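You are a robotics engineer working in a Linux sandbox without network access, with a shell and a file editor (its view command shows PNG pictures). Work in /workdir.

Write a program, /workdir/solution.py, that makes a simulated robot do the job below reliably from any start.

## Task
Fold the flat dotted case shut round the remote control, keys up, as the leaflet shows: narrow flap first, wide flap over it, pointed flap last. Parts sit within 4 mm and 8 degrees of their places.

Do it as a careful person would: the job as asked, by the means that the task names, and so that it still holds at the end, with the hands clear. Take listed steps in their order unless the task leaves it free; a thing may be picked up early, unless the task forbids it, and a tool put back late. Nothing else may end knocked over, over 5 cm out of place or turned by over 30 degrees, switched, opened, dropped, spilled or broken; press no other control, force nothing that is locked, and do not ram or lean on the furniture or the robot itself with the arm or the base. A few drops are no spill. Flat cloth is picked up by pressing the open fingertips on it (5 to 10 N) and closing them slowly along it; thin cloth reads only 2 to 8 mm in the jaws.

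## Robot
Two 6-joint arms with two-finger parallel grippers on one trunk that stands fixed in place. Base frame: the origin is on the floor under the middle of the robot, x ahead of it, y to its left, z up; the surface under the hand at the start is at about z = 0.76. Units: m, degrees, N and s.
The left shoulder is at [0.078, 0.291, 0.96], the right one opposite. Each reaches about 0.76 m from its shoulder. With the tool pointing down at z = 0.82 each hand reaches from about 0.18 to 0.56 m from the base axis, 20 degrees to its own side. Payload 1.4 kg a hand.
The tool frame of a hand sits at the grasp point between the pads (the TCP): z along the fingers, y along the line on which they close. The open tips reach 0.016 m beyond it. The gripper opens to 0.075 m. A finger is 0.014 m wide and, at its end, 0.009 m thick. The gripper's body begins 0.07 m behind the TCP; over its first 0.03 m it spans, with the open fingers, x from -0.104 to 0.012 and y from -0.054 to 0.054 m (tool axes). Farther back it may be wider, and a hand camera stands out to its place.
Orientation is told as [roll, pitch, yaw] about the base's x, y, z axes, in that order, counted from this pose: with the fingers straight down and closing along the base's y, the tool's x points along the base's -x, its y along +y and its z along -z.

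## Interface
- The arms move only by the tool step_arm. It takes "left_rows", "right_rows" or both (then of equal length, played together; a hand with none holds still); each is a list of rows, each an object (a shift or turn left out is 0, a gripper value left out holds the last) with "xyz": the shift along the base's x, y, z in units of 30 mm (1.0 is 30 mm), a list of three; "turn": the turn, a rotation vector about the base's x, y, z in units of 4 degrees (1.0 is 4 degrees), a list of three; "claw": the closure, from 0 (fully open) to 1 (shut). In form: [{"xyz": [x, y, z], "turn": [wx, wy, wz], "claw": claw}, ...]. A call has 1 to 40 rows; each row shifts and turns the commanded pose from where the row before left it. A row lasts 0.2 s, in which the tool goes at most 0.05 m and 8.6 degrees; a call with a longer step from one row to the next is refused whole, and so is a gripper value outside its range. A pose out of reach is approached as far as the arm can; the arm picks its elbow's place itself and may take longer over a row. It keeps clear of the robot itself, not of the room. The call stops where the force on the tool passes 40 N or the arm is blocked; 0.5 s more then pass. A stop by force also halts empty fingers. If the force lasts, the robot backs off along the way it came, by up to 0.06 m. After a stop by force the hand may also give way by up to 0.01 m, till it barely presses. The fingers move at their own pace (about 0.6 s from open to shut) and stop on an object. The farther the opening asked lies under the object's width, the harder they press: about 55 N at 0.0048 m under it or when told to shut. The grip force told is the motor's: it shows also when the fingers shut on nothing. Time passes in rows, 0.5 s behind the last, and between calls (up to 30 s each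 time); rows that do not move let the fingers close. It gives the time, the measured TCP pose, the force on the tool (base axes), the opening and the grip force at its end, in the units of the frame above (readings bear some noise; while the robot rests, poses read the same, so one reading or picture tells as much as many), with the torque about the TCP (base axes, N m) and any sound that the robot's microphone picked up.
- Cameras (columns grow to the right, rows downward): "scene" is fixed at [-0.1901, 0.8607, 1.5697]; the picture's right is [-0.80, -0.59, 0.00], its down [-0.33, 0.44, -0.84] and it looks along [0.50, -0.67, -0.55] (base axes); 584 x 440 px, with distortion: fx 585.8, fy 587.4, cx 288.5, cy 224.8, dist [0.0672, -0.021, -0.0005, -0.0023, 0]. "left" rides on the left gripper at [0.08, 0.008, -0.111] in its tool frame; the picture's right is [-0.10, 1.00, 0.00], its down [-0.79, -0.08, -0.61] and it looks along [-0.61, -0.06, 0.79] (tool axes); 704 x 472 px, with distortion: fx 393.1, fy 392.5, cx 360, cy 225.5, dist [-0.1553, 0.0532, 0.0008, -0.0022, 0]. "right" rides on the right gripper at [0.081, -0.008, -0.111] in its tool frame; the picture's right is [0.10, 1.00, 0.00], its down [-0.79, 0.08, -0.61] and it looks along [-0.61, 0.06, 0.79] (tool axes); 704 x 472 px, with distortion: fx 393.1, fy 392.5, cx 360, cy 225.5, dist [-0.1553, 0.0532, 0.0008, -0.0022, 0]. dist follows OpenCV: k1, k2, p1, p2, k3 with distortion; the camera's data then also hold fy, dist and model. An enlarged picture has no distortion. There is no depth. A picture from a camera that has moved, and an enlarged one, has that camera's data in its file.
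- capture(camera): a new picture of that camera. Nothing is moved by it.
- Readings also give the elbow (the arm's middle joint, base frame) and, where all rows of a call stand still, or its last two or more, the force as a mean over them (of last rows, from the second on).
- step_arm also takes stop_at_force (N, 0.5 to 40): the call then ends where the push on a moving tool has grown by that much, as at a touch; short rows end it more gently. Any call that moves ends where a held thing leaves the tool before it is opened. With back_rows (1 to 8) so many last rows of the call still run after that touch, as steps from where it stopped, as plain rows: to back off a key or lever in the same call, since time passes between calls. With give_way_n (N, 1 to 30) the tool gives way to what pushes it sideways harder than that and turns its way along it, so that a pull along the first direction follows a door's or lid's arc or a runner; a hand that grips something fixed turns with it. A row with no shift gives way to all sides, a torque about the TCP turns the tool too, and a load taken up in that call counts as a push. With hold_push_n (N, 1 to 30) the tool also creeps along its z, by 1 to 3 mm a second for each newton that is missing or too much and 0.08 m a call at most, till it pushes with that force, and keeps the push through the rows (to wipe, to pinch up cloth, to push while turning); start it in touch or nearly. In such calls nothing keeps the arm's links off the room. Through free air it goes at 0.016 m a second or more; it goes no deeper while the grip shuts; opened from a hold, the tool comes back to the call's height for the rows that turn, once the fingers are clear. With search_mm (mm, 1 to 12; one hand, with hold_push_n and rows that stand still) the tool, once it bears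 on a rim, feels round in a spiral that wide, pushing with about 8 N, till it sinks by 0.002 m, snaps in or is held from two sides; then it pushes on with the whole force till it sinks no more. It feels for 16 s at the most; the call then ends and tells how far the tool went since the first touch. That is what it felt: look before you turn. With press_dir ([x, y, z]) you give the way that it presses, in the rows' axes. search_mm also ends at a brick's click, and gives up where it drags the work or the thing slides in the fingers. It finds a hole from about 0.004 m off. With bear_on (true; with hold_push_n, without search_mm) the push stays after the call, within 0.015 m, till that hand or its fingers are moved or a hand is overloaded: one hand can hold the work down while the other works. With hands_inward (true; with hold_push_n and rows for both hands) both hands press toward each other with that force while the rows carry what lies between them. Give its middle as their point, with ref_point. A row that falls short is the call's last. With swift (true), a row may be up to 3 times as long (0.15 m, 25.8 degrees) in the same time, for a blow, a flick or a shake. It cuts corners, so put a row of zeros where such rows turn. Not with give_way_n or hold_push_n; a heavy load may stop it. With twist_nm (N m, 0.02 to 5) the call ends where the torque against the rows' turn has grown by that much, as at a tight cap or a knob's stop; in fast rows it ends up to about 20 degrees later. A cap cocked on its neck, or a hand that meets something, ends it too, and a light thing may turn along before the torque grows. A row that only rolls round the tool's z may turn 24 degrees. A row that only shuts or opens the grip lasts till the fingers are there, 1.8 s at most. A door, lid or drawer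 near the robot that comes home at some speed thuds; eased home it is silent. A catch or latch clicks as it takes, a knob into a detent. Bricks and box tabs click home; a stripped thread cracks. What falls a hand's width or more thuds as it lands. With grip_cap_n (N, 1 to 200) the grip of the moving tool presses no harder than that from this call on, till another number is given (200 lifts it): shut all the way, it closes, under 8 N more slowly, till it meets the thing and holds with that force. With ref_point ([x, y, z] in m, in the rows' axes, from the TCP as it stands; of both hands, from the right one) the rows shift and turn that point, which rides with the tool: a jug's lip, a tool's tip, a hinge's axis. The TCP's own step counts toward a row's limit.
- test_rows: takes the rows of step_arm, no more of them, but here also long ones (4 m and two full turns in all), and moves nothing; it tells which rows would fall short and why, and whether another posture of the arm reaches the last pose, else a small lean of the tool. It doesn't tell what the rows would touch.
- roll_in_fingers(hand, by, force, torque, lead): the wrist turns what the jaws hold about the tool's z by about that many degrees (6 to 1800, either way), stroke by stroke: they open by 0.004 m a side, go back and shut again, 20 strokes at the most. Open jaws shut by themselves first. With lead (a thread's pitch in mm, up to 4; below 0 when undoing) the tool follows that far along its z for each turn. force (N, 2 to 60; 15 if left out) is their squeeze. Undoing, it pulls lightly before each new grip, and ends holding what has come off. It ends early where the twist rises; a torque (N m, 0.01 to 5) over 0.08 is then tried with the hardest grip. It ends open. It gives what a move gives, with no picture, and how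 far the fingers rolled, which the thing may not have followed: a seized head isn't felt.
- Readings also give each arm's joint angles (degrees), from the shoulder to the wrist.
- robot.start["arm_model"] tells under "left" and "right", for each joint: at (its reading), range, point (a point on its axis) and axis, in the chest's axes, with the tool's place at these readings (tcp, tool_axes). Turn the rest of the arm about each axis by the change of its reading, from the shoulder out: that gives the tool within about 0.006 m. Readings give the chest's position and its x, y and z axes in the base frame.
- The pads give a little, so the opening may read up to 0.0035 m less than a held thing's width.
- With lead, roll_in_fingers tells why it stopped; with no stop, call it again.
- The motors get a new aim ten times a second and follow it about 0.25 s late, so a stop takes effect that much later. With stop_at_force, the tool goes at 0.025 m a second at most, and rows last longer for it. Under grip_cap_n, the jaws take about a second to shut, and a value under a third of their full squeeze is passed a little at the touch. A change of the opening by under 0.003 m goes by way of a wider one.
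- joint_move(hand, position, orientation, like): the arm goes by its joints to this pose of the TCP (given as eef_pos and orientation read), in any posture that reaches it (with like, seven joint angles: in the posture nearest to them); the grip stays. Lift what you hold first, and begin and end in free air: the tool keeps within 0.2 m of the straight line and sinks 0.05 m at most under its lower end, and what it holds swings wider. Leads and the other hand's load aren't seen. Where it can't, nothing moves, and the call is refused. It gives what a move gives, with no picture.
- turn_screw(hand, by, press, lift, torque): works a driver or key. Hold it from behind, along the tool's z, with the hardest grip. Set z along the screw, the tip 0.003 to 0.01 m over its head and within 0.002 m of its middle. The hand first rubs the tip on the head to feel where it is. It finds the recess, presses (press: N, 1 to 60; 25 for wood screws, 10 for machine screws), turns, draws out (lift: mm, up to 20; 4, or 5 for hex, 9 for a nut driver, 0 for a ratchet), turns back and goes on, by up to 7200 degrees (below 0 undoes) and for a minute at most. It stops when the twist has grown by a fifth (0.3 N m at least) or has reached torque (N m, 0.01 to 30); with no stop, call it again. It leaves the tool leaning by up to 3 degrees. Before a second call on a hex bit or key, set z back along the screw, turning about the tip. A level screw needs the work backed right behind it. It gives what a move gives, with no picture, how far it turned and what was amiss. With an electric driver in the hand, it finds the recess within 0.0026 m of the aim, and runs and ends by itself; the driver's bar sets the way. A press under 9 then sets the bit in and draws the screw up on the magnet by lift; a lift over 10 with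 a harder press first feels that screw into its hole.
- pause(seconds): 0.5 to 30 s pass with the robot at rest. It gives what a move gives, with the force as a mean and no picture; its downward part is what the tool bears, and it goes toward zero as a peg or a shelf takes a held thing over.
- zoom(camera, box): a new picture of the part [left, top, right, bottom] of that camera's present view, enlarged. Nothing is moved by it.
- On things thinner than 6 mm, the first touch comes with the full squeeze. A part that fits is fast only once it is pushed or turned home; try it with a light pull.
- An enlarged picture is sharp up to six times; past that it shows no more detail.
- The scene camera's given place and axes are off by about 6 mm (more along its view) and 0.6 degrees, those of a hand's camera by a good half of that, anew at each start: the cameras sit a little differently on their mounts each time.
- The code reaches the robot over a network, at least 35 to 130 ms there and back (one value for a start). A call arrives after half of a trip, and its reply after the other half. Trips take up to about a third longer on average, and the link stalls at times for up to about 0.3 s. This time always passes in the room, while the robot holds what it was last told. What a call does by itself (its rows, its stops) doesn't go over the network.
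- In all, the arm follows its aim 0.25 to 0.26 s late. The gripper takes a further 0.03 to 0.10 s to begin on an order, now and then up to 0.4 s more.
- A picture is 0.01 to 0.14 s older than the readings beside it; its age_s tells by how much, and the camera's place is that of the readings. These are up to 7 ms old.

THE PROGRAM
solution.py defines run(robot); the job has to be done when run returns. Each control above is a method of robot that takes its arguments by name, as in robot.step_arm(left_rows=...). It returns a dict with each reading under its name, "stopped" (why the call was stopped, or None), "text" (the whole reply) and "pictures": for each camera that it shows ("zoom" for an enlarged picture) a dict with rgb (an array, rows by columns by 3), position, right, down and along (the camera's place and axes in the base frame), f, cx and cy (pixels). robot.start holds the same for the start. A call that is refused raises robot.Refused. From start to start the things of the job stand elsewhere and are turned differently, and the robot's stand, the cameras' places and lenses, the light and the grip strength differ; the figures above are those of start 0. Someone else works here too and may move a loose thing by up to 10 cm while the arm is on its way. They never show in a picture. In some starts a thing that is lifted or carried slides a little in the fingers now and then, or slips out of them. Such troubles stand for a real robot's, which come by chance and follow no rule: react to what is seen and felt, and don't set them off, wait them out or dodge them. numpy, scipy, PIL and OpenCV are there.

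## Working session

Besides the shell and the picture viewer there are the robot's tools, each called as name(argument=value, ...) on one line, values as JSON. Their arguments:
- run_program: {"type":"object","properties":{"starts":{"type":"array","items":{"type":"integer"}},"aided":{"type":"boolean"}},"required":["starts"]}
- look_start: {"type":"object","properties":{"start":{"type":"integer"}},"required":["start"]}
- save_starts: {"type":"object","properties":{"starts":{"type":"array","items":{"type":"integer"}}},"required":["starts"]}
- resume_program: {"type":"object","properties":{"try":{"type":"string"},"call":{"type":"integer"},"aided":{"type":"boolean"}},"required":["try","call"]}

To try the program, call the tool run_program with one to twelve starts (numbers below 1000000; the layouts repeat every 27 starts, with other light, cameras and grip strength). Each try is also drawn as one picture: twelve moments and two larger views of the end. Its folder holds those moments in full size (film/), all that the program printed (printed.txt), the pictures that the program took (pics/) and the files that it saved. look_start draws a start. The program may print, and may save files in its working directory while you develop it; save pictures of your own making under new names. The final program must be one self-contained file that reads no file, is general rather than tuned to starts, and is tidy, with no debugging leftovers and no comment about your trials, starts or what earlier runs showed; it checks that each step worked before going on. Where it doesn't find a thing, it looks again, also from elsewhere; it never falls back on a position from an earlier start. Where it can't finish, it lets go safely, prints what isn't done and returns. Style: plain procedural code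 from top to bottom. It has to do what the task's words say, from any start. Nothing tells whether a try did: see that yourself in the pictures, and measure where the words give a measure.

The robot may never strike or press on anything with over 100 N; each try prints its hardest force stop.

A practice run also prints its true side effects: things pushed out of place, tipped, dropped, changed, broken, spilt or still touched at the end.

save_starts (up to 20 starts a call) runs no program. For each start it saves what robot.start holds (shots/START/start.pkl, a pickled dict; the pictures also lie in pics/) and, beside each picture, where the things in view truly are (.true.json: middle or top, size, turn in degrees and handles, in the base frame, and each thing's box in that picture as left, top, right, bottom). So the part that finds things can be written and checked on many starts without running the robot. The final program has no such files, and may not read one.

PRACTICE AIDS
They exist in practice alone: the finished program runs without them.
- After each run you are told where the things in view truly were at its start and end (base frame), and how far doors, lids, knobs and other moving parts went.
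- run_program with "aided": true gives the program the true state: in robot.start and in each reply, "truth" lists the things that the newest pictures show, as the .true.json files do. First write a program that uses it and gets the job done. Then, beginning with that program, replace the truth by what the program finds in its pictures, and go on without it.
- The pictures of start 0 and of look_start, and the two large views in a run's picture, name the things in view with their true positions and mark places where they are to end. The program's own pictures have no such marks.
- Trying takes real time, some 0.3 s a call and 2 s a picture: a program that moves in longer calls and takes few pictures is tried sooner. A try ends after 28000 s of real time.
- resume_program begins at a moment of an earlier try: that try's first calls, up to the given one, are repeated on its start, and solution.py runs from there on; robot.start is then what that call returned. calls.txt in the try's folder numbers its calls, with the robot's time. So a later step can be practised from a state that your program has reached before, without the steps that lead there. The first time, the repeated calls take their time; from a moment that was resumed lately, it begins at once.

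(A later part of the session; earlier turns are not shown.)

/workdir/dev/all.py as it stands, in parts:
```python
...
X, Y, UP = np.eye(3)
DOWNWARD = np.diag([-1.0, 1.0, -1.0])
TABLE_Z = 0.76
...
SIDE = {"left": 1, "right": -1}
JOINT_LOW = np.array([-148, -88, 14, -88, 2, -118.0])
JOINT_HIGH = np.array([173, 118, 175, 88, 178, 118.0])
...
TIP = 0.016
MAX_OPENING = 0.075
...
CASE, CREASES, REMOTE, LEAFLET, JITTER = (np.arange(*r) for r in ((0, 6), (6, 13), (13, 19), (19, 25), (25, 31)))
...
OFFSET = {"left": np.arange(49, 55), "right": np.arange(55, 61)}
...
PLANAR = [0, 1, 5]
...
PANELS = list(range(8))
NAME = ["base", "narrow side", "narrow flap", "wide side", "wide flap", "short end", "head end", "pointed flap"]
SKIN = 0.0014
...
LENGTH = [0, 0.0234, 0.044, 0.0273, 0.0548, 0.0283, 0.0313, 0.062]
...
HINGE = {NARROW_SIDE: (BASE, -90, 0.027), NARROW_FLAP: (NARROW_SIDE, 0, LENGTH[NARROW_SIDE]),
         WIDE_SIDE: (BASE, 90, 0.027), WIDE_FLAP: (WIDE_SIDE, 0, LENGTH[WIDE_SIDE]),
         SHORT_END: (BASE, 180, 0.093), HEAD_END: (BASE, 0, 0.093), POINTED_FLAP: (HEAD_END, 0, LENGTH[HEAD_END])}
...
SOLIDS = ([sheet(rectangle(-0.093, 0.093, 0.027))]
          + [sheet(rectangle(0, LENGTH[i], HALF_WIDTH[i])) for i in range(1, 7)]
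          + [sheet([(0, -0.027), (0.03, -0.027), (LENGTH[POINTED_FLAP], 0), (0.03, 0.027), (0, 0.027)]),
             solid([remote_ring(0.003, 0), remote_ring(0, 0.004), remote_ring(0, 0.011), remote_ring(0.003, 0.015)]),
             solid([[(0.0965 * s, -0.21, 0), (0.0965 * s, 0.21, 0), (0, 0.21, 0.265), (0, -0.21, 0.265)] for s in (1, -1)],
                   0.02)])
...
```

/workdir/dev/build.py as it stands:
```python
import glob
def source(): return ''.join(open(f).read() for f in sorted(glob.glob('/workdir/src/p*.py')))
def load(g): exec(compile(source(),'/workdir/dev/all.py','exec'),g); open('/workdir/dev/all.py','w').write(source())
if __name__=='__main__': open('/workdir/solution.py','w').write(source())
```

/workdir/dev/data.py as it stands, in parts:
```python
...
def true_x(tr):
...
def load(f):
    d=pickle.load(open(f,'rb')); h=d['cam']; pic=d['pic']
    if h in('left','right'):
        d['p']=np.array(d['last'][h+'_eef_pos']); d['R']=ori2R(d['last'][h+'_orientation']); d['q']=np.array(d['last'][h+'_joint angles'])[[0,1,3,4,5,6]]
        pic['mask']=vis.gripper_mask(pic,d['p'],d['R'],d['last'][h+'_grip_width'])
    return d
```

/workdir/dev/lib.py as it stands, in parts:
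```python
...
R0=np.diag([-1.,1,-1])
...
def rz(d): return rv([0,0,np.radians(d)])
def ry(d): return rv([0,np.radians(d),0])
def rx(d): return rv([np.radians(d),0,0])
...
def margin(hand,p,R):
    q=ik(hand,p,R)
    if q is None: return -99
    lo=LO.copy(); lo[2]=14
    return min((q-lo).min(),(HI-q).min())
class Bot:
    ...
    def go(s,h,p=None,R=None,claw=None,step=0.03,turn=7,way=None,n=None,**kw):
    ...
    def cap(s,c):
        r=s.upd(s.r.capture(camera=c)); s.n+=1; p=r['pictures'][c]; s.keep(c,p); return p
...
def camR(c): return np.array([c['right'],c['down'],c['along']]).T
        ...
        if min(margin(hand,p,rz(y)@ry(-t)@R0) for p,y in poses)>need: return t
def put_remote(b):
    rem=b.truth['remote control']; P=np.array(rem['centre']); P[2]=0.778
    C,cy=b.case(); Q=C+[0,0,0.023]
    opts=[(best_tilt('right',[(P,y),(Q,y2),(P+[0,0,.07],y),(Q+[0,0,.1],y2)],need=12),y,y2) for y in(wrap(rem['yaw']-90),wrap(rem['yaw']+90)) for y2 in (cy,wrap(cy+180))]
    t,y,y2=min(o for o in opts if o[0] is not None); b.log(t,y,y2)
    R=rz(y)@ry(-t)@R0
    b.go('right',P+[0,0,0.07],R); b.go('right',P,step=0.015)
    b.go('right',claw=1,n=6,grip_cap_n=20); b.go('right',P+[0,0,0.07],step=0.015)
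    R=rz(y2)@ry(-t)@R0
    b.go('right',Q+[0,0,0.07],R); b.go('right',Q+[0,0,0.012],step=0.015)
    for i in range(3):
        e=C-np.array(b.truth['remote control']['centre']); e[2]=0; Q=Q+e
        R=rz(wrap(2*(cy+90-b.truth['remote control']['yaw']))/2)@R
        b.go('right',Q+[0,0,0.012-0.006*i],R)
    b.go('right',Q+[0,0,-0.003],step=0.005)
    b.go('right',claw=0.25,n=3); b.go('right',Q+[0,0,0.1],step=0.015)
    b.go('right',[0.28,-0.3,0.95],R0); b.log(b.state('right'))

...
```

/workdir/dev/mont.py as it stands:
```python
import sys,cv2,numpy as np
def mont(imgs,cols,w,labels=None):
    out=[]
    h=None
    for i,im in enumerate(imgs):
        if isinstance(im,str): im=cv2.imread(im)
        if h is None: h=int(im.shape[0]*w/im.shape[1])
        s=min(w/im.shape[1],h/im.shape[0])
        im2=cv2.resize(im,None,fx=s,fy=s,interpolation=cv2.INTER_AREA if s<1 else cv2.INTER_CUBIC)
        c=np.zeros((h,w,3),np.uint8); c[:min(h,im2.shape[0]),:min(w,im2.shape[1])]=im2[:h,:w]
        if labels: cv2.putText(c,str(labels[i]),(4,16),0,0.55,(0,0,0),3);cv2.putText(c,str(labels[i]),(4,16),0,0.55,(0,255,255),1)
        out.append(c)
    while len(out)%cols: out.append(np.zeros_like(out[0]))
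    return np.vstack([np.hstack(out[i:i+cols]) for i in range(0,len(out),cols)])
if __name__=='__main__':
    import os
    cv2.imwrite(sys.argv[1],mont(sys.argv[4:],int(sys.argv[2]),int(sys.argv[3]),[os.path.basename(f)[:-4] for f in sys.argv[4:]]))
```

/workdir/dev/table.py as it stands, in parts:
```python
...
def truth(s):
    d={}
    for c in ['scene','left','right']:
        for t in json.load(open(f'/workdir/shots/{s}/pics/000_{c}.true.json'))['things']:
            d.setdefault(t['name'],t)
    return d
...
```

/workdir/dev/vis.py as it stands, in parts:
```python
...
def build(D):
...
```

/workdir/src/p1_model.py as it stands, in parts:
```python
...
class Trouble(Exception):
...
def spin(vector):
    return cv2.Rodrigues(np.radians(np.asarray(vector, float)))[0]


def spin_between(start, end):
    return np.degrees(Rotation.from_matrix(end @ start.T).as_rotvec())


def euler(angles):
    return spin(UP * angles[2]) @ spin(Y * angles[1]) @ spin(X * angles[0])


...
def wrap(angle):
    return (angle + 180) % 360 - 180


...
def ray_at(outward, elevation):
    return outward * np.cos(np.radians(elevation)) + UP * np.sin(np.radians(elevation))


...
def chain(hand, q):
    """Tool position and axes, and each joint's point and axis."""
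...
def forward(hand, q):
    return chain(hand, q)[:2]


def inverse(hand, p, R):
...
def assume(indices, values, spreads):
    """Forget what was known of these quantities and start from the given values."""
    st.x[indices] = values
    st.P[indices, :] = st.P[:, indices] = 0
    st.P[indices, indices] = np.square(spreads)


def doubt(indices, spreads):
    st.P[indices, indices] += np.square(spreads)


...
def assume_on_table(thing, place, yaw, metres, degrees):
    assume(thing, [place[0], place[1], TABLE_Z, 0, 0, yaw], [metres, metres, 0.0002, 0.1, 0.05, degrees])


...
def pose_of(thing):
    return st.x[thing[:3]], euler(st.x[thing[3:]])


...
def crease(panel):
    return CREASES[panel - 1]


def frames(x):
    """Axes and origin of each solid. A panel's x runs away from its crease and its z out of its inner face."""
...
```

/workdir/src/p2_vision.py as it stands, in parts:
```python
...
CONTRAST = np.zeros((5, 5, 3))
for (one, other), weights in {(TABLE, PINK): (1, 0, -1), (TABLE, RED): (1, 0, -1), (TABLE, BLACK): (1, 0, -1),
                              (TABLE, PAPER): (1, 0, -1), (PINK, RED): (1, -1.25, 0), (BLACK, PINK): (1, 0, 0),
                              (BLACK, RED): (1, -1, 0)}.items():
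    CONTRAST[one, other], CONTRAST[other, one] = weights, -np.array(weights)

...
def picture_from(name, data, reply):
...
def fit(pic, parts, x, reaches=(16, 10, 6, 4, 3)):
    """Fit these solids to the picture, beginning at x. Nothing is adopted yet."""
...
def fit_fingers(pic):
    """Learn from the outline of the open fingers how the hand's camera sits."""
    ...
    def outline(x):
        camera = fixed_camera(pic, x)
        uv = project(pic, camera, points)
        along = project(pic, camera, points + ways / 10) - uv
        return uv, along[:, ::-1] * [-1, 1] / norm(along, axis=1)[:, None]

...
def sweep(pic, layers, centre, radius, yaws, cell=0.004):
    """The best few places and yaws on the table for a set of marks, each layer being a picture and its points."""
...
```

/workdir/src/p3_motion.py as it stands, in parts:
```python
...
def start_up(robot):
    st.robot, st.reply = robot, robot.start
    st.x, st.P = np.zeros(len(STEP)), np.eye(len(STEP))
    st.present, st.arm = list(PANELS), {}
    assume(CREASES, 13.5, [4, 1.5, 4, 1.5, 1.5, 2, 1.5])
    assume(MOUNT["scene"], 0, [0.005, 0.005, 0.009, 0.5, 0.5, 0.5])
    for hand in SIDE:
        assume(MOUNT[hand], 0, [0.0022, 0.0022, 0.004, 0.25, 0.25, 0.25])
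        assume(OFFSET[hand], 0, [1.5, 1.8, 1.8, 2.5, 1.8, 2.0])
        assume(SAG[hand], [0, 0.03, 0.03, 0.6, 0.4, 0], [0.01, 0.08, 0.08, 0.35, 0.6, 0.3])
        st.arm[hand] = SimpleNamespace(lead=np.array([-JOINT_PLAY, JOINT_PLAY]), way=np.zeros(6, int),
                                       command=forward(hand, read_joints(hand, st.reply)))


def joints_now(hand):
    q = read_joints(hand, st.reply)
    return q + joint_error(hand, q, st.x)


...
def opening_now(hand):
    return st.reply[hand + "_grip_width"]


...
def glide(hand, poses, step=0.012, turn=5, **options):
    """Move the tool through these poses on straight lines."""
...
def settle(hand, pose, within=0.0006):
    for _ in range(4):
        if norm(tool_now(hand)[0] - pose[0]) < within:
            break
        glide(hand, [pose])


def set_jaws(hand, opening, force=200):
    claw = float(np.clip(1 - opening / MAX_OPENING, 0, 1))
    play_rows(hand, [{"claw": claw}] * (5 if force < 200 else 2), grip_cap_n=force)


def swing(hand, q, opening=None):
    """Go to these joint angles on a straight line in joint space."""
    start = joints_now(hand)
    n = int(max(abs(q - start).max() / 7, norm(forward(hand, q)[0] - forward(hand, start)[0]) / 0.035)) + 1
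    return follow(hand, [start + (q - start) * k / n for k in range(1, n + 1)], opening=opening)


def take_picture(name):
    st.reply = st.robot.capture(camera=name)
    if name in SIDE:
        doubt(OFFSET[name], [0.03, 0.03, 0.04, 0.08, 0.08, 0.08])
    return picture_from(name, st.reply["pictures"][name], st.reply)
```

```bash
cd /workdir && sed -i 's|return uv, along\[:, ::-1\] \* \[-1, 1\] / norm(along, axis=1)\[:, None\]|return uv, along[:, ::-1] * [1, -1] / norm(along, axis=1)[:, None]|' src/p2_vision.py && sed -i 's|\[1.5, 1.8, 1.8, 2.5, 1.8, 2.0\]|[1.8, 2.2, 2.2, 2.8, 1.8, 2.0]|' src/p3_motion.py && python3 dev/t10.py | awk '{ if ($2!="l" && $2!="r") print; else printf "%s ", $3}'; python3 dev/t10.py | grep '^44'
```

```text
[-0. -0.  0.] 2.7755575615628914e-16 [10. 20. 90. 40. 70. 30.]
[-0.  0.  0.] 2.7755575615628914e-16 [10. 20. 90. 40. 70. 30.]
None True None False None True None True None True None True None True None True None False None True None False None False None False None True [-0.2   0.32  0.1  -0.14 -0.24  0.12 -0.41]
left [-1.11 -0.8   0.91 -0.62  0.37 -0.39] [0.   0.03 0.02 0.89 0.3  0.  ] [-0.84 -1.79  7.67 -0.48  0.05  0.34]
right [ 0.36 -0.96  0.1  -1.81 -0.12  2.41] [0.   0.07 0.03 0.46 0.72 0.  ] [ 0.01  1.76 -6.01  0.11 -0.14 -0.14]
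None True None True None True None True None True None True None True None True None False None False None True None True None True None True [ 0.05  0.04  0.11 -0.17 -0.58  0.11 -0.14]
left [ 1.26 -1.2   0.6  -0.58  1.13 -1.57] [0.   0.06 0.02 0.99 0.78 0.  ] [ 2.69  1.09 -4.48 -0.15  0.24  0.08]
right [-1.24 -0.47  0.46  2.57 -0.24  1.13] [0.   0.03 0.05 0.43 1.01 0.  ] [-1.81 -1.77 -1.84 -0.16 -0.16 -0.31]
None True None False None True None True None True None True None False None True None True None False None True None False None True None False [ 0.06  0.04 -0.26 -0.37 -0.63 -0.34  0.27]
left [-1.78 -0.32  1.44  4.45 -0.12  2.82] [0.   0.   0.04 0.91 0.53 0.  ] [ 2.64 -0.76  4.87  0.04 -0.03 -0.28]
right [ 1.61 -0.71  1.17  1.35  1.62  0.01] [0.   0.04 0.01 0.41 0.49 0.  ] [-0.66  1.93 -1.17 -0.1   0.18 -0.3 ]
44 l None 0.97 1.7s innov [-19.81   1.44  -4.31] case [-20.86   0.74] -1.0
44 l True 0.97 0.9s innov [-0.17  4.97  1.74] case [-24.03   0.88] 0.7
44 l None 0.90 0.5s innov [-0.03  0.06 -0.64] case [-23.46   1.02] 0.9
44 l False 0.91 1.1s innov [ 1.25  0.16 -0.98] case [-23.11   0.72] 1.0
44 l None 0.88 0.5s innov [ 1.13 -0.9   0.13] case [-23.34   0.77] 0.9
44 l True 0.82 1.1s innov [-0.53  1.66  1.95] case [-24.14   0.6 ] 0.9
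44 l None 0.93 0.5s innov [1.62 0.56 0.35] case [-24.13   0.85] 0.9
44 l True 0.84 0.8s innov [ 0.83 -0.09  0.01] case [-23.99   0.64] 0.9
44 l None 0.84 0.3s innov [-0.32 -0.55 -0.  ] case [-24.01   0.69] 0.9
44 l True 0.98 0.7s innov [0.96 0.31 0.23] case [-24.04   1.03] 1.0
44 l None 0.95 0.3s innov [0.49 0.3  0.13] case [-24.07   1.22] 1.1
44 l True 0.96 0.8s innov [-1.55 -0.2  -0.65] case [-24.08   1.12] 1.0
44 l None 0.81 0.4s innov [ 0.49 -0.92 -0.63] case [-24.13   1.08] 1.0
44 l False 0.98 0.7s innov [ 1.33 -0.43 -0.31] case [-23.92   0.87] 1.0
44 r None 0.92 1.8s innov [-15.95   6.61  14.43] case [-18.63   7.24] 2.2
44 r True 0.82 1.1s innov [0.44 0.23 0.22] case [-18.22   8.2 ] 2.3
44 r None 0.94 0.5s innov [-0.78 -0.4   0.03] case [-18.01   8.14] 2.3
44 r True 0.89 1.1s innov [0.08 1.3  0.96] case [-18.49   7.71] 2.2
44 r None 0.90 0.4s innov [0.   1.83 0.12] case [-17.88   8.7 ] 2.4
44 r False 0.95 1.1s innov [-1.1   1.38  0.08] case [-17.82   8.41] 2.4
44 r None 0.92 0.5s innov [-0.47  0.18 -0.55] case [-18.06   8.59] 2.3
44 r True 0.94 1.1s innov [-0.4  -0.5  -0.11] case [-17.95   8.51] 2.3
44 r None 0.94 0.5s innov [ 0.86 -0.31  0.6 ] case [-17.94   8.46] 2.3
44 r False 0.91 1.1s innov [-0.86  1.13 -0.06] case [-17.98   8.46] 2.3
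44 r None 0.88 0.5s innov [ 0.5  -1.22 -0.53] case [-18.06   8.44] 2.3
44 r True 0.86 0.9s innov [1.39 0.42 1.34] case [-18.18   7.95] 2.3
44 r None 0.93 0.4s innov [1.12 0.82 0.76] case [-18.13   7.98] 2.2
44 r False 0.97 0.9s innov [0.39 0.72 0.41] case [-18.2    7.91] 2.3
```

```bash
cd /workdir && cat > solution.py <<'E'
import sys; sys.path.insert(0,'/workdir/dev')
from lib import *
def run(robot):
    b=Bot(robot); rng=np.random.default_rng(1); D=[]
    b.go('left',[0.25,0.42,1.0]); b.go('right',[0.33,-0.15,1.0])
    p0,R0_=b.cmd['right']; k=0
    while k<400:
        P=np.array([rng.uniform(.15,.36),rng.uniform(-.3,.1),rng.uniform(.78,.98)]); az=np.degrees(np.arctan2(P[1]+0.3,P[0]-0.06))
        R=rz(az)@rx(rng.uniform(-30,30))@ry(rng.uniform(-35,25))@rz(rng.uniform(-95,95))@R0
        if margin('right',P,R)<12: continue
        k+=1
        r=robot.test_rows(right_rows=[{'xyz':((P-p0)/.03).tolist(),'turn':(np.degrees(Rot.from_matrix(R@R0_.T).as_rotvec())/4).tolist()}])
        D.append((P,R,r['text']))
    pickle.dump(D,open('D.pkl','wb')); b.cap('scene')
E
```

```text
(no output)
```

run_program(starts=[19], aided=true)

```text
start 19: the program ran to its end; ended at 44 s after 403 calls; force stops 0; side effects: none; picture: runs/014_start19/film.png
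truly, at the start (base frame, m): red dotted remote case middle [0.456, 0.033, 0.762], turned -161.0 degrees; remote control middle [0.438, -0.217, 0.769], turned -59.0 degrees; needle bar middle [0.323, -0.521, 0.955], slid to 0.0 (shut -0.001, open 0.028); foot pressure screw middle [0.335, -0.532, 1.018], turned to 120.0 degrees (shut 0.0, open 240.0); red dotted remote cover middle [0.361, -0.501, 0.831]; remote case pointed flap middle [0.319, -0.015, 0.78], turned to 14.0 degrees (shut 90.0, open 0.0); remote case wide flap middle [0.482, -0.041, 0.78], turned to 13.9 degrees (shut 90.0, open 0.0); remote case head end middle [0.354, -0.003, 0.765], turned to 13.5 degrees (shut 90.0, open 0.0); remote case wide side middle [0.469, -0.005, 0.765], turned to 12.7 degrees (shut 90.0, open 0.0); yellow striped lining middle [0.096, -0.37, 0.78]; pressing board middle [0.095, -0.364, 0.768], turned -135.0 degrees; remote case narrow side middle [0.443, 0.069, 0.764], turned to 13.1 degrees (shut 90.0, open 0.0); finished green remote cover middle [0.715, -0.341, 0.765]; remote case narrow flap middle [0.433, 0.098, 0.777], turned to 13.9 degrees (shut 90.0, open 0.0); sewing machine middle [0.223, -0.644, 0.913], turned to -0.0 degrees (shut 0.0, open 48.0); remote case short end middle [0.557, 0.068, 0.765], turned to 14.0 degrees (shut 90.0, open 0.0)
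truly, at the end (base frame, m): red dotted remote case middle [0.456, 0.033, 0.762], turned -161.0 degrees; remote control middle [0.438, -0.217, 0.769], turned -59.0 degrees; remote case pointed flap middle [0.319, -0.015, 0.78], turned to 14.0 degrees (shut 90.0, open 0.0); remote case head end middle [0.354, -0.003, 0.765], turned to 13.5 degrees (shut 90.0, open 0.0); remote case wide flap middle [0.482, -0.041, 0.78], turned to 13.9 degrees (shut 90.0, open 0.0); remote case wide side middle [0.469, -0.005, 0.765], turned to 12.7 degrees (shut 90.0, open 0.0); remote case narrow side middle [0.443, 0.069, 0.764], turned to 13.1 degrees (shut 90.0, open 0.0); remote case narrow flap middle [0.433, 0.098, 0.777], turned to 13.9 degrees (shut 90.0, open 0.0); red dotted remote cover middle [0.361, -0.501, 0.831]; yellow striped lining middle [0.096, -0.37, 0.78]; pressing board middle [0.095, -0.364, 0.768], turned -135.0 degrees; remote case short end middle [0.557, 0.068, 0.765], turned to 14.0 degrees (shut 90.0, open 0.0)
truly, parts that move: needle bar slides from -1 (shut) to 28 (open) mm: 0 at the start, 0 to 0 on the way, 0 at the end; foot pressure screw turns from 0 (shut) to 240 (open) degrees: 120 at the start, 120 to 120 on the way, 120 at the end; remote case pointed flap turns from 90 (shut) to 0 (open) degrees: 14 at the start, 14 to 14 on the way, 14 at the end; remote case wide flap turns from 90 (shut) to 0 (open) degrees: 13.9 at the start, 13.9 to 13.9 on the way, 13.9 at the end; remote case head end turns from 90 (shut) to 0 (open) degrees: 13.5 at the start, 13.5 to 13.5 on the way, 13.5 at the end; remote case wide side turns from 90 (shut) to 0 (open) degrees: 12.7 at the start, 12.7 to 12.7 on the way, 12.7 at the end; remote case narrow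 side turns from 90 (shut) to 0 (open) degrees: 13.1 at the start, 13.1 to 13.1 on the way, 13.1 at the end; remote case narrow flap turns from 90 (shut) to 0 (open) degrees: 13.9 at the start, 13.9 to 13.9 on the way, 13.9 at the end
```

```bash
cd /workdir && cat > dev/t11.py <<'E'
from data import *
import collections,re
D=pickle.load(open('runs/014_start19/D.pkl','rb'))
print(collections.Counter(re.sub(r'[-\d.]+','#',d[2])[:260] for d in D).most_common(8))
pts=np.array([(x,y,z,0) for x in(-.104,.012) for y in(-.054,.054) for z in(-.07,-.1)]+[(.088,0,-.121,.03),(-.044,0,-.13,.04),(-.044,0,-.166,.045),(0,0,.016,.02)])
o=[]
for P,R,t in D:
    B=P+pts[:,:3]@R.T; i=(B[:,0]-pts[:,3]).argmin(); o.append((B[i,0]-pts[i,3],B[i,1],B[i,2],i,'body' in t,'body' not in t and len(t)>len(min((d[2] for d in D),key=len))+30))
o=np.array(o); np.set_printoptions(precision=3)
b=o[o[:,4]==1]; print(len(b),b[np.argsort(-b[:,0])][:14]); g=o[(o[:,4]==0)&(o[:,5]==0)]; print(g[np.argsort(g[:,0])][:25])
E
python3 dev/t11.py
```

```text
[('every row is in reach', 314), ("right hand would fall short: row # (row #: the arm would meet the robot's body; short by # m and # degrees; no clear posture reaches the last pose from here)", 55), ("right hand would fall short: row # (row #: the arm would meet the robot's body; short by # m and # degrees; no clear posture reaches the last pose from here; it does with the tool turned by [#, #, #] degrees about the base axes)", 31)]
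86 [[ 0.175 -0.281  0.91   6.     1.     0.   ]
 [ 0.149 -0.161  0.772 11.     1.     0.   ]
 [ 0.145 -0.186  0.912  8.     1.     0.   ]
 [ 0.144  0.     0.927  2.     1.     0.   ]
 [ 0.142 -0.044  0.879  6.     1.     0.   ]
 [ 0.14  -0.03   0.92   6.     1.     0.   ]
 [ 0.14  -0.259  0.955  8.     1.     0.   ]
 [ 0.135 -0.035  0.996 10.     1.     0.   ]
 [ 0.134 -0.032  0.853  3.     1.     0.   ]
 [ 0.132 -0.088  0.884  8.     1.     0.   ]
 [ 0.128 -0.157  0.962  7.     1.     0.   ]
 [ 0.127 -0.311  0.988  8.     1.     0.   ]
 [ 0.127 -0.115  0.924  6.     1.     0.   ]
 [ 0.125  0.056  0.985 10.     1.     0.   ]]
[[ 0.012 -0.181  1.005  8.     0.     0.   ]
 [ 0.012 -0.088  0.917  8.     0.     0.   ]
 [ 0.022 -0.152  1.016  8.     0.     0.   ]
 [ 0.023  0.087  0.943  3.     0.     0.   ]
 [ 0.025 -0.157  1.066 10.     0.     0.   ]
 [ 0.044 -0.165  0.947  8.     0.     0.   ]
 [ 0.049  0.005  0.974  8.     0.     0.   ]
 [ 0.05  -0.15   0.945  3.     0.     0.   ]
 [ 0.053 -0.132  1.047  8.     0.     0.   ]
 [ 0.054 -0.008  1.049 10.     0.     0.   ]
 [ 0.055 -0.061  0.987  3.     0.     0.   ]
 [ 0.056 -0.195  0.961  8.     0.     0.   ]
 [ 0.06  -0.15   1.102  8.     0.     0.   ]
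 [ 0.062 -0.069  1.026  2.     0.     0.   ]
 [ 0.063 -0.137  1.064  2.     0.     0.   ]
 [ 0.065 -0.141  0.998  3.     0.     0.   ]
 [ 0.067 -0.026  1.049  8.     0.     0.   ]
 [ 0.067  0.081  1.11  10.     0.     0.   ]
 [ 0.067 -0.119  0.973  8.     0.     0.   ]
 [ 0.067 -0.046  1.022  8.     0.     0.   ]
 [ 0.068 -0.157  1.096 10.     0.     0.   ]
 [ 0.069 -0.125  0.93   8.     0.     0.   ]
 [ 0.072 -0.125  0.917  8.     0.     0.   ]
 [ 0.072  0.027  1.077 10.     0.     0.   ]
 [ 0.073  0.072  0.93   8.     0.     0.   ]]
```

```bash
cd /workdir/src && cat > p4_plan.py <<'E'
# ---------------------------------------------------------------- keeping clear

HAND_BALLS = np.array([(x, y, z, 0.004) for x, y, z in product((-0.1, -0.045, 0.008), (-0.05, 0, 0.05), (-0.074, -0.096))]
                      + [(0.088, 0, -0.121, 0.03), (0.05, 0, -0.105, 0.015), (-0.044, 0, -0.13, 0.04),
                         (-0.044, 0, -0.166, 0.045)])
FINGER_BALLS = np.array([(0.005, 0.001, 0.014, 0.002), (-0.006, 0.001, 0.014, 0.002), (0.003, 0.003, -0.014, 0.004),
                         (-0.026, 0.003, -0.014, 0.004), (0.002, 0.012, -0.04, 0.006), (-0.04, 0.012, -0.04, 0.006)])
CHEST_X = 0.15
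PARKED = {hand: inverse(hand, np.array([0.24, 0.39 * s, 1.0]), DOWNWARD) for hand, s in SIDE.items()}


def other(hand):
    return "left" if hand == "right" else "right"


def arm_balls(hand, q, opening):
    """Centres and radii of balls that cover the fingers, the hand and the forearm, in that order."""
    p, R, joints, _ = chain(hand, q)
    fingers = FINGER_BALLS + [0, opening / 2, 0, 0]
    balls = np.vstack([fingers, fingers * [1, -1, 1, 1], HAND_BALLS])
    forearm = np.linspace(joints[3], joints[2], 5)
    return np.vstack([p + balls[:, :3] @ R.T, forearm]), np.r_[balls[:, 3], [0.045] * 5]


def gap_to(part, pose, points):
    planes = SOLIDS[part].planes
    return ((points - pose[1]) @ pose[0] @ planes[:, :3].T + planes[:, 3]).max(1)


PARKED_BALLS = {hand: arm_balls(hand, PARKED[hand], MAX_OPENING) for hand in SIDE}


def clearance(hand, q, opening=MAX_OPENING, obstacles=()):
    """The least gap to the table, the robot, the leaflet and the given solids. The fingers may go down to the table."""
    centres, radii = arm_balls(hand, q, opening)
    body, arm = slice(2 * len(FINGER_BALLS), None), -5
    idle, idle_radii = PARKED_BALLS[other(hand)]
    gaps = [(centres[:, 2] - radii)[body].min() - TABLE_Z, (centres[:, 0] - radii)[:arm].min() - CHEST_X,
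            (norm(centres[:, None] - idle, axis=2) - radii[:, None] - idle_radii).min() - 0.02]
    if LEAFLET_BODY in st.present:
        gaps.append((gap_to(LEAFLET_BODY, pose_of(LEAFLET)[::-1], centres) - radii).min() - 0.005)
    return min(gaps + [(gap_to(part, pose, centres) - radii).min() for part, pose in obstacles])


def ease(hand, poses, opening=MAX_OPENING):
    """How comfortably the arm takes these poses: 1 or more is ample, under 0 is impossible."""
    least = 9.0
    for pose in poses:
        q = inverse(hand, *pose)
        if q is None:
            return -9.0
        read = q - st.x[OFFSET[hand]]
        least = min(least, (np.minimum(read - JOINT_LOW, JOINT_HIGH - read).min() - 6) / 15)
        if least < 0:
            break
        least = min(least, clearance(hand, q, opening) / 0.02)
    return least


def best_plan(plans, what):
    """Of plans with hand, poses, opening and cost, the one that is comfortable and cheap."""
    best, best_worth = None, -9
    for plan in sorted(plans, key=lambda plan: plan.cost):
        if 1 - plan.cost <= best_worth:
            break
        plan.ease = ease(plan.hand, plan.poses, plan.opening)
        if plan.ease > 0 and min(plan.ease, 1) - plan.cost > best_worth:
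            best, best_worth = plan, min(plan.ease, 1) - plan.cost
    if best is None and what:
        raise Trouble("no hand can reach to " + what)
    return best


def raised(q, by):
    return np.clip(q + np.array([0, -by, 0.3 * by, 0.7 * by, 0, 0]), JOINT_LOW + 4, JOINT_HIGH - 10)


def route_to(hand, goal):
    start, poses = joints_now(hand), frames(st.x)
    obstacles = [(part, poses[part]) for part in st.present if part != LEAFLET_BODY and part not in st.carried]
    opening = opening_now(hand)
    gap = lambda q: min(clearance(hand, q, opening, obstacles), forward(hand, q)[0][2] - TIP - TABLE_Z)
    enough = min(0.025, gap(start) - 0.002, gap(goal) - 0.002)
    routes = [[goal]] + [[raised(start, by), raised(goal, by), goal] for by in (10, 20)]
    routes += [[raised(start, 15), np.r_[q[0], PARKED[hand][1:4], q[4:]], raised(goal, 15), goal] for q in (start, goal)]
    return max(routes, key=lambda route: min([enough] + [gap(q) for a, b in zip([start] + route, route)
                                                         for q in np.linspace(a, b, 12)]))


def park(hand):
    if abs(joints_now(hand) - PARKED[hand]).max() > 6:
        for q in route_to(hand, PARKED[hand]):
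            swing(hand, q)


def travel(hand, pose, opening=None):
    """Bring the hand to a pose in free air, the other hand being out of the way."""
    park(other(hand))
    for q in route_to(hand, inverse(hand, *pose)):
        if not swing(hand, q, opening):
            raise Trouble("the %s arm was stopped on its way" % hand)


def Plan(hand, poses, opening=MAX_OPENING, cost=0.0, **more):
    return SimpleNamespace(hand=hand, poses=poses, opening=opening, cost=cost, **more)


def effort(hand, pose):
    q = inverse(hand, *pose)
    return 9 if q is None else abs(q - joints_now(hand)).max() / 400


# ---------------------------------------------------------------- looking

CAMERA_AT = np.array([0.08, 0, -0.111])


def view_poses(target, distance, yaws=range(-180, 180, 20), pitches=(0, -20, -40)):
    """Tool poses from which the hand's camera has the target just above the fingertips."""
    for yaw, pitch in product(yaws, pitches):
        R = euler([0, pitch, yaw]) @ DOWNWARD
        yield target - R @ (CAMERA_AT + distance * np.array([-0.46, 0, 0.888])), R


def view(hand, target, distance=0.27, unlike=()):
    """Go to look at the target, if possible from another side than in the poses to be unlike."""
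    plans = [Plan(hand, [pose], cost=effort(hand, pose) + (1 + pose[1][2, 2]) + abs(scale - 1)
                  + sum(max(0, 1 - norm(spin_between(pose[1], seen[1])) / 60) for seen in unlike))
             for scale in (1, 1.2) for pose in view_poses(target, distance * scale)]
    pose = best_plan(plans, "look").poses[0]
    travel(hand, pose, MAX_OPENING)
    return pose


def adopt(result):
    st.x, st.P = result.x, result.P


def look(name, parts=None):
    pic = take_picture(name)
    if name in SIDE and pic.opening > 0.07 and st.arm[name].finger_fits < 3:
        st.arm[name].finger_fits += fit_fingers(pic)
    result = fit(pic, parts or [part for part in st.present if part != LEAFLET_BODY], st.x)
    if result.share > 0.6:
        adopt(result)
    return result


def case_middle():
    return st.x[CASE[:3]] + UP * 0.015


def jostled(metres=0.004, degrees=2.0):
    """The case has been touched, so it may have shifted and its creases may have given a little."""
    doubt(CASE[PLANAR], [metres, metres, degrees])
    doubt(CREASES, [4, 2, 4, 2, 1, 2, 1])
    if st.remote_in:
        doubt(REMOTE[PLANAR], [metres, metres, degrees])


E
cat > p5_steps.py <<'E'
# ---------------------------------------------------------------- folding

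def outward_of(panel):
    parent, turn, _ = HINGE[panel]
    return spin(UP * (st.x[CASE[5]] + turn))[:, 0] if parent == BASE else outward_of(parent)


def elevation_of(panel):
    parent = HINGE[panel][0]
    return st.x[crease(panel)] + (0 if parent == BASE else st.x[crease(parent)])


def tool_along(outward, elevation, flip, pitch):
    """Tool axes with the fingers coming in from that elevation and closing across the crease."""
    z, x = -ray_at(outward, elevation), flip * np.cross(UP, outward)
    return np.c_[x, np.cross(z, x), z] @ spin(Y * pitch)


def tip_pose(point, outward, elevation, flip, pitch, aside=0.0):
    """The tool pose that has the leading corner of the fingertips at the point, shifted across the jaws by aside."""
    R = tool_along(outward, elevation, flip, pitch)
    corner = R @ [0.0049 if pitch < 0 else -0.0075, 0, TIP]
    return point - (corner - R[:, 0] * 0 - np.cross(UP, outward) * (corner @ np.cross(UP, outward))) - ray_at(outward, elevation - 90) * aside, R


def grips(pitches=(0, -12, 12, -24, 24)):
    return product(SIDE, (1, -1), pitches)


def scoop_plans(panel, lean=62, upto=62, opening=0.024):
    out, hinge, start = outward_of(panel), frames(st.x)[panel][1], elevation_of(panel)
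    rim = lambda angle: hinge + ray_at(out, angle) * LENGTH[panel] + ray_at(out, angle - 90) * SKIN
    under = np.clip((rim(start)[2] - TABLE_Z - 0.003) / np.sin(np.radians(lean)), 0.003, 0.012)
    tip = lambda angle, push: rim(angle) - ray_at(out, lean) * under - out * push
    points = [tip(start, -0.018) + UP * 0.05, tip(start, -0.018), tip(start, -0.004), tip(start, 0.001)]
    points += [tip(angle, 0.002) for angle in np.linspace(start, upto, 7)[1:]]
    points += [points[-1] + out * 0.006 + UP * 0.002, points[-1] + out * 0.01 + ray_at(out, lean) * 0.035]
    for hand, flip, pitch in grips():
        poses = [tip_pose(point, out, lean, flip, pitch, opening / 2) for point in points]
        yield Plan(hand, poses, opening, abs(pitch) / 60 + effort(hand, poses[0]))


def scoop(panel, **how):
    plan = best_plan(scoop_plans(panel, **how), "lift the " + NAME[panel])
    hand = plan.hand
    travel(hand, plan.poses[0], plan.opening)
    look(hand)
    plan = min((p for p in scoop_plans(panel, **how) if p.hand == hand), key=lambda p: norm(spin_between(p.poses[0][1], plan.poses[0][1])))
    glide(hand, plan.poses[1:3])
    settle(hand, plan.poses[2])
    glide(hand, plan.poses[3:-2], step=0.004, free=False)
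    glide(hand, plan.poses[-2:], step=0.008)
    jostled()
    st.x[crease(panel)] += how.get("upto", 62) - elevation_of(panel)
    doubt(crease(panel), 15)
    return hand


def carry_plans(flap, side_to, lean_to, overlap=0.018, opening=0.018):
    side = HINGE[flap][0]
    out, hinge = outward_of(flap), frames(st.x)[side][1]
    side_from, lean_from = st.x[crease(side)], elevation_of(flap)
    held = lambda a, lean, back=0.0: hinge + ray_at(out, a) * LENGTH[side] + ray_at(out, lean) * (LENGTH[flap] - overlap + back)
    stages = [(held(side_from, lean_from, 0.045), lean_from), (held(side_from, lean_from), lean_from)]
    stages += [(held(a, lean) + UP * 0.0008, lean) for a, lean in np.linspace((side_from, lean_from), (side_to, lean_to), 9)[1:]]
    stages.append((held(side_to, lean_to, 0.04), lean_to))
    for hand, flip, pitch in grips():
        poses = [tip_pose(point, out, lean, flip, pitch) for point, lean in stages]
        yield Plan(hand, poses, opening, abs(pitch) / 60 + effort(hand, poses[0]))


def carry(flap, side_to, lean_to):
    plan = best_plan(carry_plans(flap, side_to, lean_to), "raise the " + NAME[flap])
    hand = plan.hand
    travel(hand, plan.poses[0], plan.opening)
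    glide(hand, plan.poses[1:2], step=0.008)
    settle(hand, plan.poses[1])
    set_jaws(hand, 0, 10)
    glide(hand, plan.poses[2:-1], step=0.004, turn=3, free=False)
    settle(hand, plan.poses[-2])
    set_jaws(hand, 0.014)
    glide(hand, plan.poses[-1:], step=0.008)
    jostled()
    st.x[[crease(HINGE[flap][0]), crease(flap)]] = side_to, lean_to - side_to
    doubt([crease(HINGE[flap][0]), crease(flap)], 10)
    return hand


E
cat > p6_main.py <<'E'
def run(robot):
    start_up(robot)
E
sed -i 's|st.present, st.arm = list(PANELS), {}|st.present, st.carried, st.remote_in, st.arm = list(PANELS), [], False, {}|; s|way=np.zeros(6, int),|way=np.zeros(6, int), finger_fits=0,|' p3_motion.py
sed -i 's|for (one, other), weights in|for (one, two), weights in|; s|CONTRAST\[one, other\], CONTRAST\[other, one\]|CONTRAST[one, two], CONTRAST[two, one]|' p2_vision.py
cd /workdir && cat > dev/hook.py <<'E'
import sys,pickle,time,traceback,copy; sys.path.insert(0,'/workdir/dev')
import numpy as np, build
np.set_printoptions(precision=1,suppress=True,linewidth=200)
NAMES=['narrow side','narrow flap','wide side','wide flap','short end','head end','pointed flap']
class Spy:
    def __init__(s,r,g):
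        s.r=r; s.g=g; s.start=r.start; s.Refused=r.Refused; s.n=0; s.truth={}; s.f=open('log.txt','w'); s.note(r.start); s.verbose=0; s.t0=time.time()
    def log(s,*a): print(*a,file=s.f,flush=True)
    def note(s,r):
        for t in r.get('truth',[]) or []: s.truth[t['name']]=t
    def angles(s): return np.array([s.truth.get('remote case '+n,{}).get('now',np.nan) for n in NAMES])
    def case(s):
        import data; return data.true_x(s.truth)
    def state(s):
        if 'red dotted remote case' not in s.truth: return ''
        t=s.truth['red dotted remote case']; x=s.case(); r=s.truth.get('remote control',{})
        return 'T '+' '.join(f'{a:.0f}' for a in s.angles())+f" c {x[0]*1000:.0f},{x[1]*1000:.0f},{t['centre'][2]*1000:.0f},{x[5]:.0f},t{t['tilt']} r {x[13]*1000:.0f},{x[14]*1000:.0f},{x[15]*1000:.0f},{(x[18]+90)%180-90:.0f},t{r.get('tilt')}"
    def __getattr__(s,k):
        def call(**kw):
            r=getattr(s.r,k)(**kw); s.n+=1; s.note(r)
            ex=[l for l in r['text'].split('\n') if not l.startswith(('time_s','left_','right_','chest')) and 'joints allow' not in l and l.strip()]
            if ex and k=='step_arm' or r.get('stopped'): s.log(f'  #{s.n} !',r.get('stopped'),ex)
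            if s.verbose and k=='step_arm':
                h='left' if 'left_rows' in kw else 'right'; s.log(f'  #{s.n}',h[0],len(kw[h+'_rows']),s.state(),'F',np.array(r[h+'_force']).round(),f"w {r[h+'_grip_width']*1000:.1f}")
            if k in('capture','zoom'):
                st=s.g['st']; pickle.dump(dict(name=kw['camera'],reply=r,st={a:copy.deepcopy(b) for a,b in vars(st).items() if a not in('robot','reply','pics','pic')},truth=dict(s.truth)),open(f'p{s.n:03d}.pkl','wb'))
            return r
        return call
    def est(s):
        st=s.g['st']; x=st.x; R=s.g['euler'](x[3:6]); rel=(x[13:16]-x[:3])@R*1000
        return 'E '+' '.join(f'{a:.0f}' for a in x[6:13])+f' c {x[0]*1000:.0f},{x[1]*1000:.0f},{x[5]:.0f} r {rel[0]:.1f},{rel[1]:.1f},{rel[2]:.1f},{(x[18]-x[5]+180)%360-180:.1f}'
def install(g,robot,names=()):
    spy=Spy(robot,g)
    def wrapf(n,f):
        def w(*a,**k):
            if n!='look': spy.log(f'#{spy.n} > {n}',*[b for b in a if isinstance(b,(str,int,float))],k if k else '')
            r=f(*a,**k)
            if n=='look': spy.log(f'#{spy.n} look {a[0][0]}',f'{r.share:.2f} n{r.met.sum():.0f}' if hasattr(r,'share') else r,spy.est(),'|',spy.state())
            return r
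        return w
    for n in('look',)+tuple(names): g[n]=wrapf(n,g[n])
    bp=g['best_plan']
    def best_plan(plans,what):
        p=bp(plans,what)
        if p and what and what!='look': spy.log(f'   plan {what}: {p.hand} ease {p.ease:.2f} cost {p.cost:.2f} q',g['inverse'](p.hand,*p.poses[0]).round())
        return p
    g['best_plan']=best_plan
    return spy
E
cat > dev/exp.py <<'E'
def true_start(spy):
    tr=spy.truth; x0=spy.case()
    assume_on_table(CASE,x0[:2],x0[5],0.01,2)
    r=tr['remote control']; assume_on_table(REMOTE,r['centre'],r['yaw']+90,0.01,2); st.present.append(REMOTE_BODY)
    if 'leaflet' in tr:
        l=tr['leaflet']; assume_on_table(LEAFLET,l['centre'],l['yaw']+90,0.005,1); st.present.append(LEAFLET_BODY)
    else: spy.log('no leaflet')
def acquire(hand,thing,layers,parts):
    pic=take_picture(hand); st.arm[hand].finger_fits+=fit_fingers(pic); starts=[]
    for sc,pl,yaw in sweep(pic,layers(pic),st.x[thing[:2]],0.06,st.x[thing[5]]+np.arange(-15,16,3)):
        x=st.x.copy(); x[thing[:2]]=pl; x[thing[5]]=yaw; starts.append(x)
    r=max((fit(pic,parts,x) for x in starts),key=lambda r:r.met.sum()); st.robot.log('acquire',hand,round(r.share,2),r.met.sum())
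    if r.share>0.5: adopt(r)
def calibrate(hand):
    seen=[view(hand,case_middle(),0.33)]; acquire(hand,CASE,case_layers,PANELS)
    for d in(0.25,0.25,0.3):
        seen.append(view(hand,case_middle(),d,seen)); look(hand,PANELS)
def down(yaw,pitch,toward): return spin(np.cross(UP,toward)*-pitch)@spin(UP*yaw)@DOWNWARD
def drag(goal,gyaw):
    plans=[]
    c0,y0=st.x[:3].copy(),st.x[5]
    for hand,end,flip,pitch in product(SIDE,(1,-1),(0,180),(0,-15,15,-30,30)):
        poses=[]
        for k,dz in((0,0.06),(0,0),(0,0.001),(.33,0.001),(.66,0.001),(1,0.001),(1,0.06)):
            yaw=y0+wrap(gyaw-y0)*k; c=c0+(np.r_[goal,c0[2]]-c0)*k; u=spin(UP*yaw)[:,0]
            poses.append(tip_pose(c+u*end*0.11+UP*(0.001+dz),np.cross(UP,u),90,1 if flip else -1,pitch))
        plans.append(Plan(hand,poses,cost=abs(pitch)/60+(end>0)*0.2))
    p=best_plan(plans,'drag'); h=p.hand
    travel(h,p.poses[0],MAX_OPENING); glide(h,p.poses[1:2],step=0.008); settle(h,p.poses[1]); set_jaws(h,0,20)
    glide(h,p.poses[2:-1],step=0.008,turn=3); set_jaws(h,MAX_OPENING); glide(h,p.poses[-1:])
    st.x[:2]=goal; st.x[5]=gyaw; jostled(); view(h,case_middle()); look(h,PANELS)
def put_remote():
    h='right'; seen=[]
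    for i in range(3):
        seen.append(view(h,st.x[REMOTE[:3]],0.24,seen)); acquire(h,REMOTE,remote_layers,[REMOTE_BODY])
    plans=[]
    for f1,f2,pitch in product((1,-1),(1,-1),range(-45,46,15)):
        a=lambda dz:tip_pose(st.x[REMOTE[:3]]+UP*(0.003+dz),pose_of(REMOTE)[1][:,1],90,f1,pitch)
        b=lambda dz:tip_pose(st.x[CASE[:3]]+UP*(0.0062+dz),pose_of(CASE)[1][:,1],90,f2,pitch)
        plans.append(Plan(h,[a(.06),a(0),a(.07),b(.07),b(0.012),b(0),b(.06)],cost=abs(pitch)/60,same=f1==f2))
    p=best_plan(plans,'remote')
    travel(h,p.poses[0],MAX_OPENING); look(h); glide(h,p.poses[1:2],step=0.008); settle(h,p.poses[1]); set_jaws(h,0,25)
    glide(h,p.poses[2:3]); st.carried=[REMOTE_BODY]; travel(h,p.poses[3]); glide(h,p.poses[4:5],step=0.008); settle(h,p.poses[4])
    assume(REMOTE,np.r_[st.x[:3]+UP*0.0152,0,0,st.x[5]],[.004,.004,.003,2,3,2]); look(h)
    e=(st.x[:3]-st.x[REMOTE[:3]])*[1,1,0]; T=spin(UP*wrap(st.x[5]-st.x[REMOTE[5]]))
    t=(p.poses[5][0]+e,T@p.poses[5][1]); glide(h,[(t[0]+UP*0.004,t[1])],step=0.004); settle(h,(t[0]+UP*0.004,t[1])); glide(h,[t],step=0.003,free=False)
    set_jaws(h,0.056); glide(h,[(t[0]+UP*0.06,t[1])]); st.carried=[]; st.remote_in=True
    assume(REMOTE,np.r_[st.x[:3]+UP*0.0031,0,0,st.x[5]],[.002,.002,.0003,.2,.2,1]); jostled(0.001,0.5)
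    view(h,case_middle()); look(h)
def see(h): view(h,case_middle()); return look(h)
def save_state(name='state'):
    pickle.dump({a:b for a,b in vars(st).items() if a not in('robot',)},open(f'/workdir/dev/{name}.pkl','wb')); st.robot.log('saved',name,'at call',st.robot.n)
def load_state(spy,name='state'):
    vars(st).update(pickle.load(open(f'/workdir/dev/{name}.pkl','rb'))); st.robot=spy
E
cat > solution.py <<'E'
import sys,pickle; sys.path.insert(0,'/workdir/dev')
import build,hook
build.load(globals()); exec(open('/workdir/dev/exp.py').read())
def run(robot):
    spy=hook.install(globals(),robot,['scoop','carry','drag','put_remote'])
    start_up(spy); true_start(spy); spy.verbose=0
    calibrate('left'); calibrate('right')
    spy.verbose=1
    drag([0.41,-0.05],-140)
    put_remote(); save_state()
    see(scoop(NARROW_FLAP))
    see(carry(NARROW_FLAP,90,110))
    see(scoop(WIDE_FLAP))
    see(carry(WIDE_FLAP,90,95)); save_state('state2')
E
python3 -c "
import sys; sys.path.insert(0,'dev'); import build; build.load(globals()); print(PARKED)"
```

```text
{'left': array([-21.88955677,  -6.56657738, 106.2271652 ,  80.33941218,
        90.        , -21.88955677]), 'right': array([-21.88955677,  -6.56657738, 106.2271652 ,  80.33941218,
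        90.        , -21.88955677])}
```

run_program(starts=[23], aided=true)

```text
start 23: the program crashed; ended at 8 s after 3 calls; force stops 0; side effects: none; picture: runs/015_start23/film.png
truly, at the start (base frame, m): red dotted remote case middle [0.462, 0.016, 0.762], turned -120.0 degrees; remote control middle [0.442, -0.285, 0.769], turned -177.0 degrees; remote case pointed flap middle [0.389, -0.11, 0.78], turned to 14.0 degrees (shut 90.0, open 0.0); remote case head end middle [0.408, -0.078, 0.765], turned to 13.5 degrees (shut 90.0, open 0.0); remote case narrow flap middle [0.402, 0.051, 0.777], turned to 13.9 degrees (shut 90.0, open 0.0); remote case narrow side middle [0.429, 0.035, 0.764], turned to 13.1 degrees (shut 90.0, open 0.0); remote case wide side middle [0.497, -0.005, 0.765], turned to 12.7 degrees (shut 90.0, open 0.0); remote case wide flap middle [0.53, -0.024, 0.78], turned to 13.9 degrees (shut 90.0, open 0.0); remote case short end middle [0.516, 0.108, 0.765], turned to 14.0 degrees (shut 90.0, open 0.0); yellow striped lining middle [0.07, -0.464, 0.78]; pressing board middle [0.069, -0.458, 0.768], turned -135.0 degrees
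truly, at the end (base frame, m): red dotted remote case middle [0.462, 0.016, 0.762], turned -120.0 degrees; remote control middle [0.442, -0.285, 0.769], turned -177.0 degrees; remote case short end middle [0.516, 0.108, 0.765], turned to 14.0 degrees (shut 90.0, open 0.0); remote case narrow flap middle [0.402, 0.051, 0.777], turned to 13.9 degrees (shut 90.0, open 0.0); remote case narrow side middle [0.429, 0.035, 0.764], turned to 13.1 degrees (shut 90.0, open 0.0); needle bar middle [0.323, -0.592, 0.955], slid to 0.0 (shut -0.001, open 0.028); remote case wide side middle [0.497, -0.005, 0.765], turned to 12.7 degrees (shut 90.0, open 0.0); foot pressure screw middle [0.336, -0.603, 1.018], turned to 120.0 degrees (shut 0.0, open 240.0); remote case wide flap middle [0.53, -0.024, 0.78], turned to 13.9 degrees (shut 90.0, open 0.0); take-up lever middle [0.345, -0.607, 0.987], slid to 0.0 (shut -0.001, open 0.04); presser foot middle [0.334, -0.602, 0.896], slid to 0.0022 (shut 0.0, open 0.011); thread tension nut middle [0.376, -0.601, 0.912], turned to 120.0 degrees (shut 0.0, open 240.0); red dotted remote cover middle [0.361, -0.571, 0.831]; remote case head end middle [0.408, -0.078, 0.765], turned to 13.5 degrees (shut 90.0, open 0.0); yellow striped lining middle [0.07, -0.464, 0.78]; pressing board middle [0.069, -0.458, 0.768], turned -135.0 degrees
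truly, parts that move: remote case pointed flap turns from 90 (shut) to 0 (open) degrees: 14 at the start, 14 to 14 on the way, 14 at the end; remote case head end turns from 90 (shut) to 0 (open) degrees: 13.5 at the start, 13.5 to 13.5 on the way, 13.5 at the end; remote case narrow flap turns from 90 (shut) to 0 (open) degrees: 13.9 at the start, 13.9 to 13.9 on the way, 13.9 at the end; remote case narrow side turns from 90 (shut) to 0 (open) degrees: 13.1 at the start, 13.1 to 13.1 on the way, 13.1 at the end; remote case wide side turns from 90 (shut) to 0 (open) degrees: 12.7 at the start, 12.7 to 12.7 on the way, 12.7 at the end; remote case wide flap turns from 90 (shut) to 0 (open) degrees: 13.9 at the start, 13.9 to 13.9 on the way, 13.9 at the end; remote case short end turns from 90 (shut) to 0 (open) degrees: 14 at the start, 14 to 14 on the way, 14 at the end; sewing machine turns from 0 (shut) to 48 (open) degrees: -0 at the start, -0 to -0 on the way, -0 at the end
Traceback (most recent call last):
  File "solution.py", line 7, in run
    calibrate('left'); calibrate('right')
    ~~~~~~~~~^^^^^^^^
  File "<string>", line 15, in calibrate
  File "<string>", line 9, in acquire
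  File "/workdir/dev/all.py", line 607, in take_picture
    return picture_from(name, st.reply["pictures"][name], st.reply)
  File "/workdir/dev/all.py", line 320, in picture_from
    pic.q = read_joints(name, reply)
            ~~~~~~~~~~~^^^^^^^^^^^^^
  File "/workdir/dev/all.py", line 329, in read_joints
    q = inverse(hand, np.array(reply[hand + "_eef_pos"]), euler(reply[hand + "_orientation"]) @ DOWNWARD)
                               ~~~~~^^^^^^^^^^^^^^^^^^^
KeyError: 'left_eef_pos'
```

```bash
cd /workdir && cat > dev/t12.py <<'E'
from data import *
for h in['left','right']:
    E=[];A=[]
    for f in glob.glob(f'runs/012_start*/p*_{h}.pkl'):
        d=load(f); E.append((d['pic']['position']-d['p'])@d['R']); A.append(d['R'].T@camR(d['pic']))
    M=Rot.from_matrix(A).mean(); print(h,np.mean(E,0)*1000,np.std(E,0)*1000,M.as_euler('xyz',degrees=True),np.degrees((Rot.from_matrix(A)*M.inv()).as_rotvec().std(0)))
print({k:v for k,v in d['pic'].items() if k not in('rgb','mask')})
E
python3 dev/t12.py
```

```text
left [  80.4697    7.8031 -111.499 ] [0.2165 0.2876 0.1886] [-37.7376   0.0237  95.61  ] [0.044  0.0556 0.0347]
right [  79.7166   -7.6426 -111.1821] [0.5264 0.6944 0.1763] [-37.7825  -0.0148  84.4167] [0.0459 0.0449 0.0305]
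{'position': array([ 0.4283, -0.0467,  1.0222]), 'right': array([-0.8447, -0.5093, -0.1648]), 'down': array([-0.5109,  0.6748,  0.5326]), 'along': array([-0.16  ,  0.5341, -0.8301]), 'f': 393.1, 'cx': 360.0, 'cy': 225.5, 'fy': 392.5, 'dist': array([-0.1553,  0.0532,  0.0008, -0.0022,  0.    ]), 'model': 'radial', 'age_s': 0.026}
```

```bash
cd /workdir && python3 - <<'E'
s=open('src/p3_motion.py').read()
s=s.replace('''    st.reply = st.robot.capture(camera=name)
    if name in SIDE:''','''    if name in SIDE:''').replace('picture_from(name, st.reply["pictures"][name], st.reply)','picture_from(name, st.robot.capture(camera=name)["pictures"][name], st.reply)')
open('src/p3_motion.py','w').write(s)
s=open('dev/hook.py').read()
s=s.replace("reply=r,st=","pic=list(r['pictures'].values())[0],reply={a:b for a,b in st.reply.items() if a not in('pictures','truth')},st=")
open('dev/hook.py','w').write(s)
E
cat > dev/L <<'E'
#!/bin/bash
d=$(ls -d /workdir/runs/* | tail -1); [ -n "$1" ] && d=$(ls -d /workdir/runs/$1* | tail -1); echo $d; cat $d/log.txt
E
chmod +x dev/L
```

```text
(no output)
```

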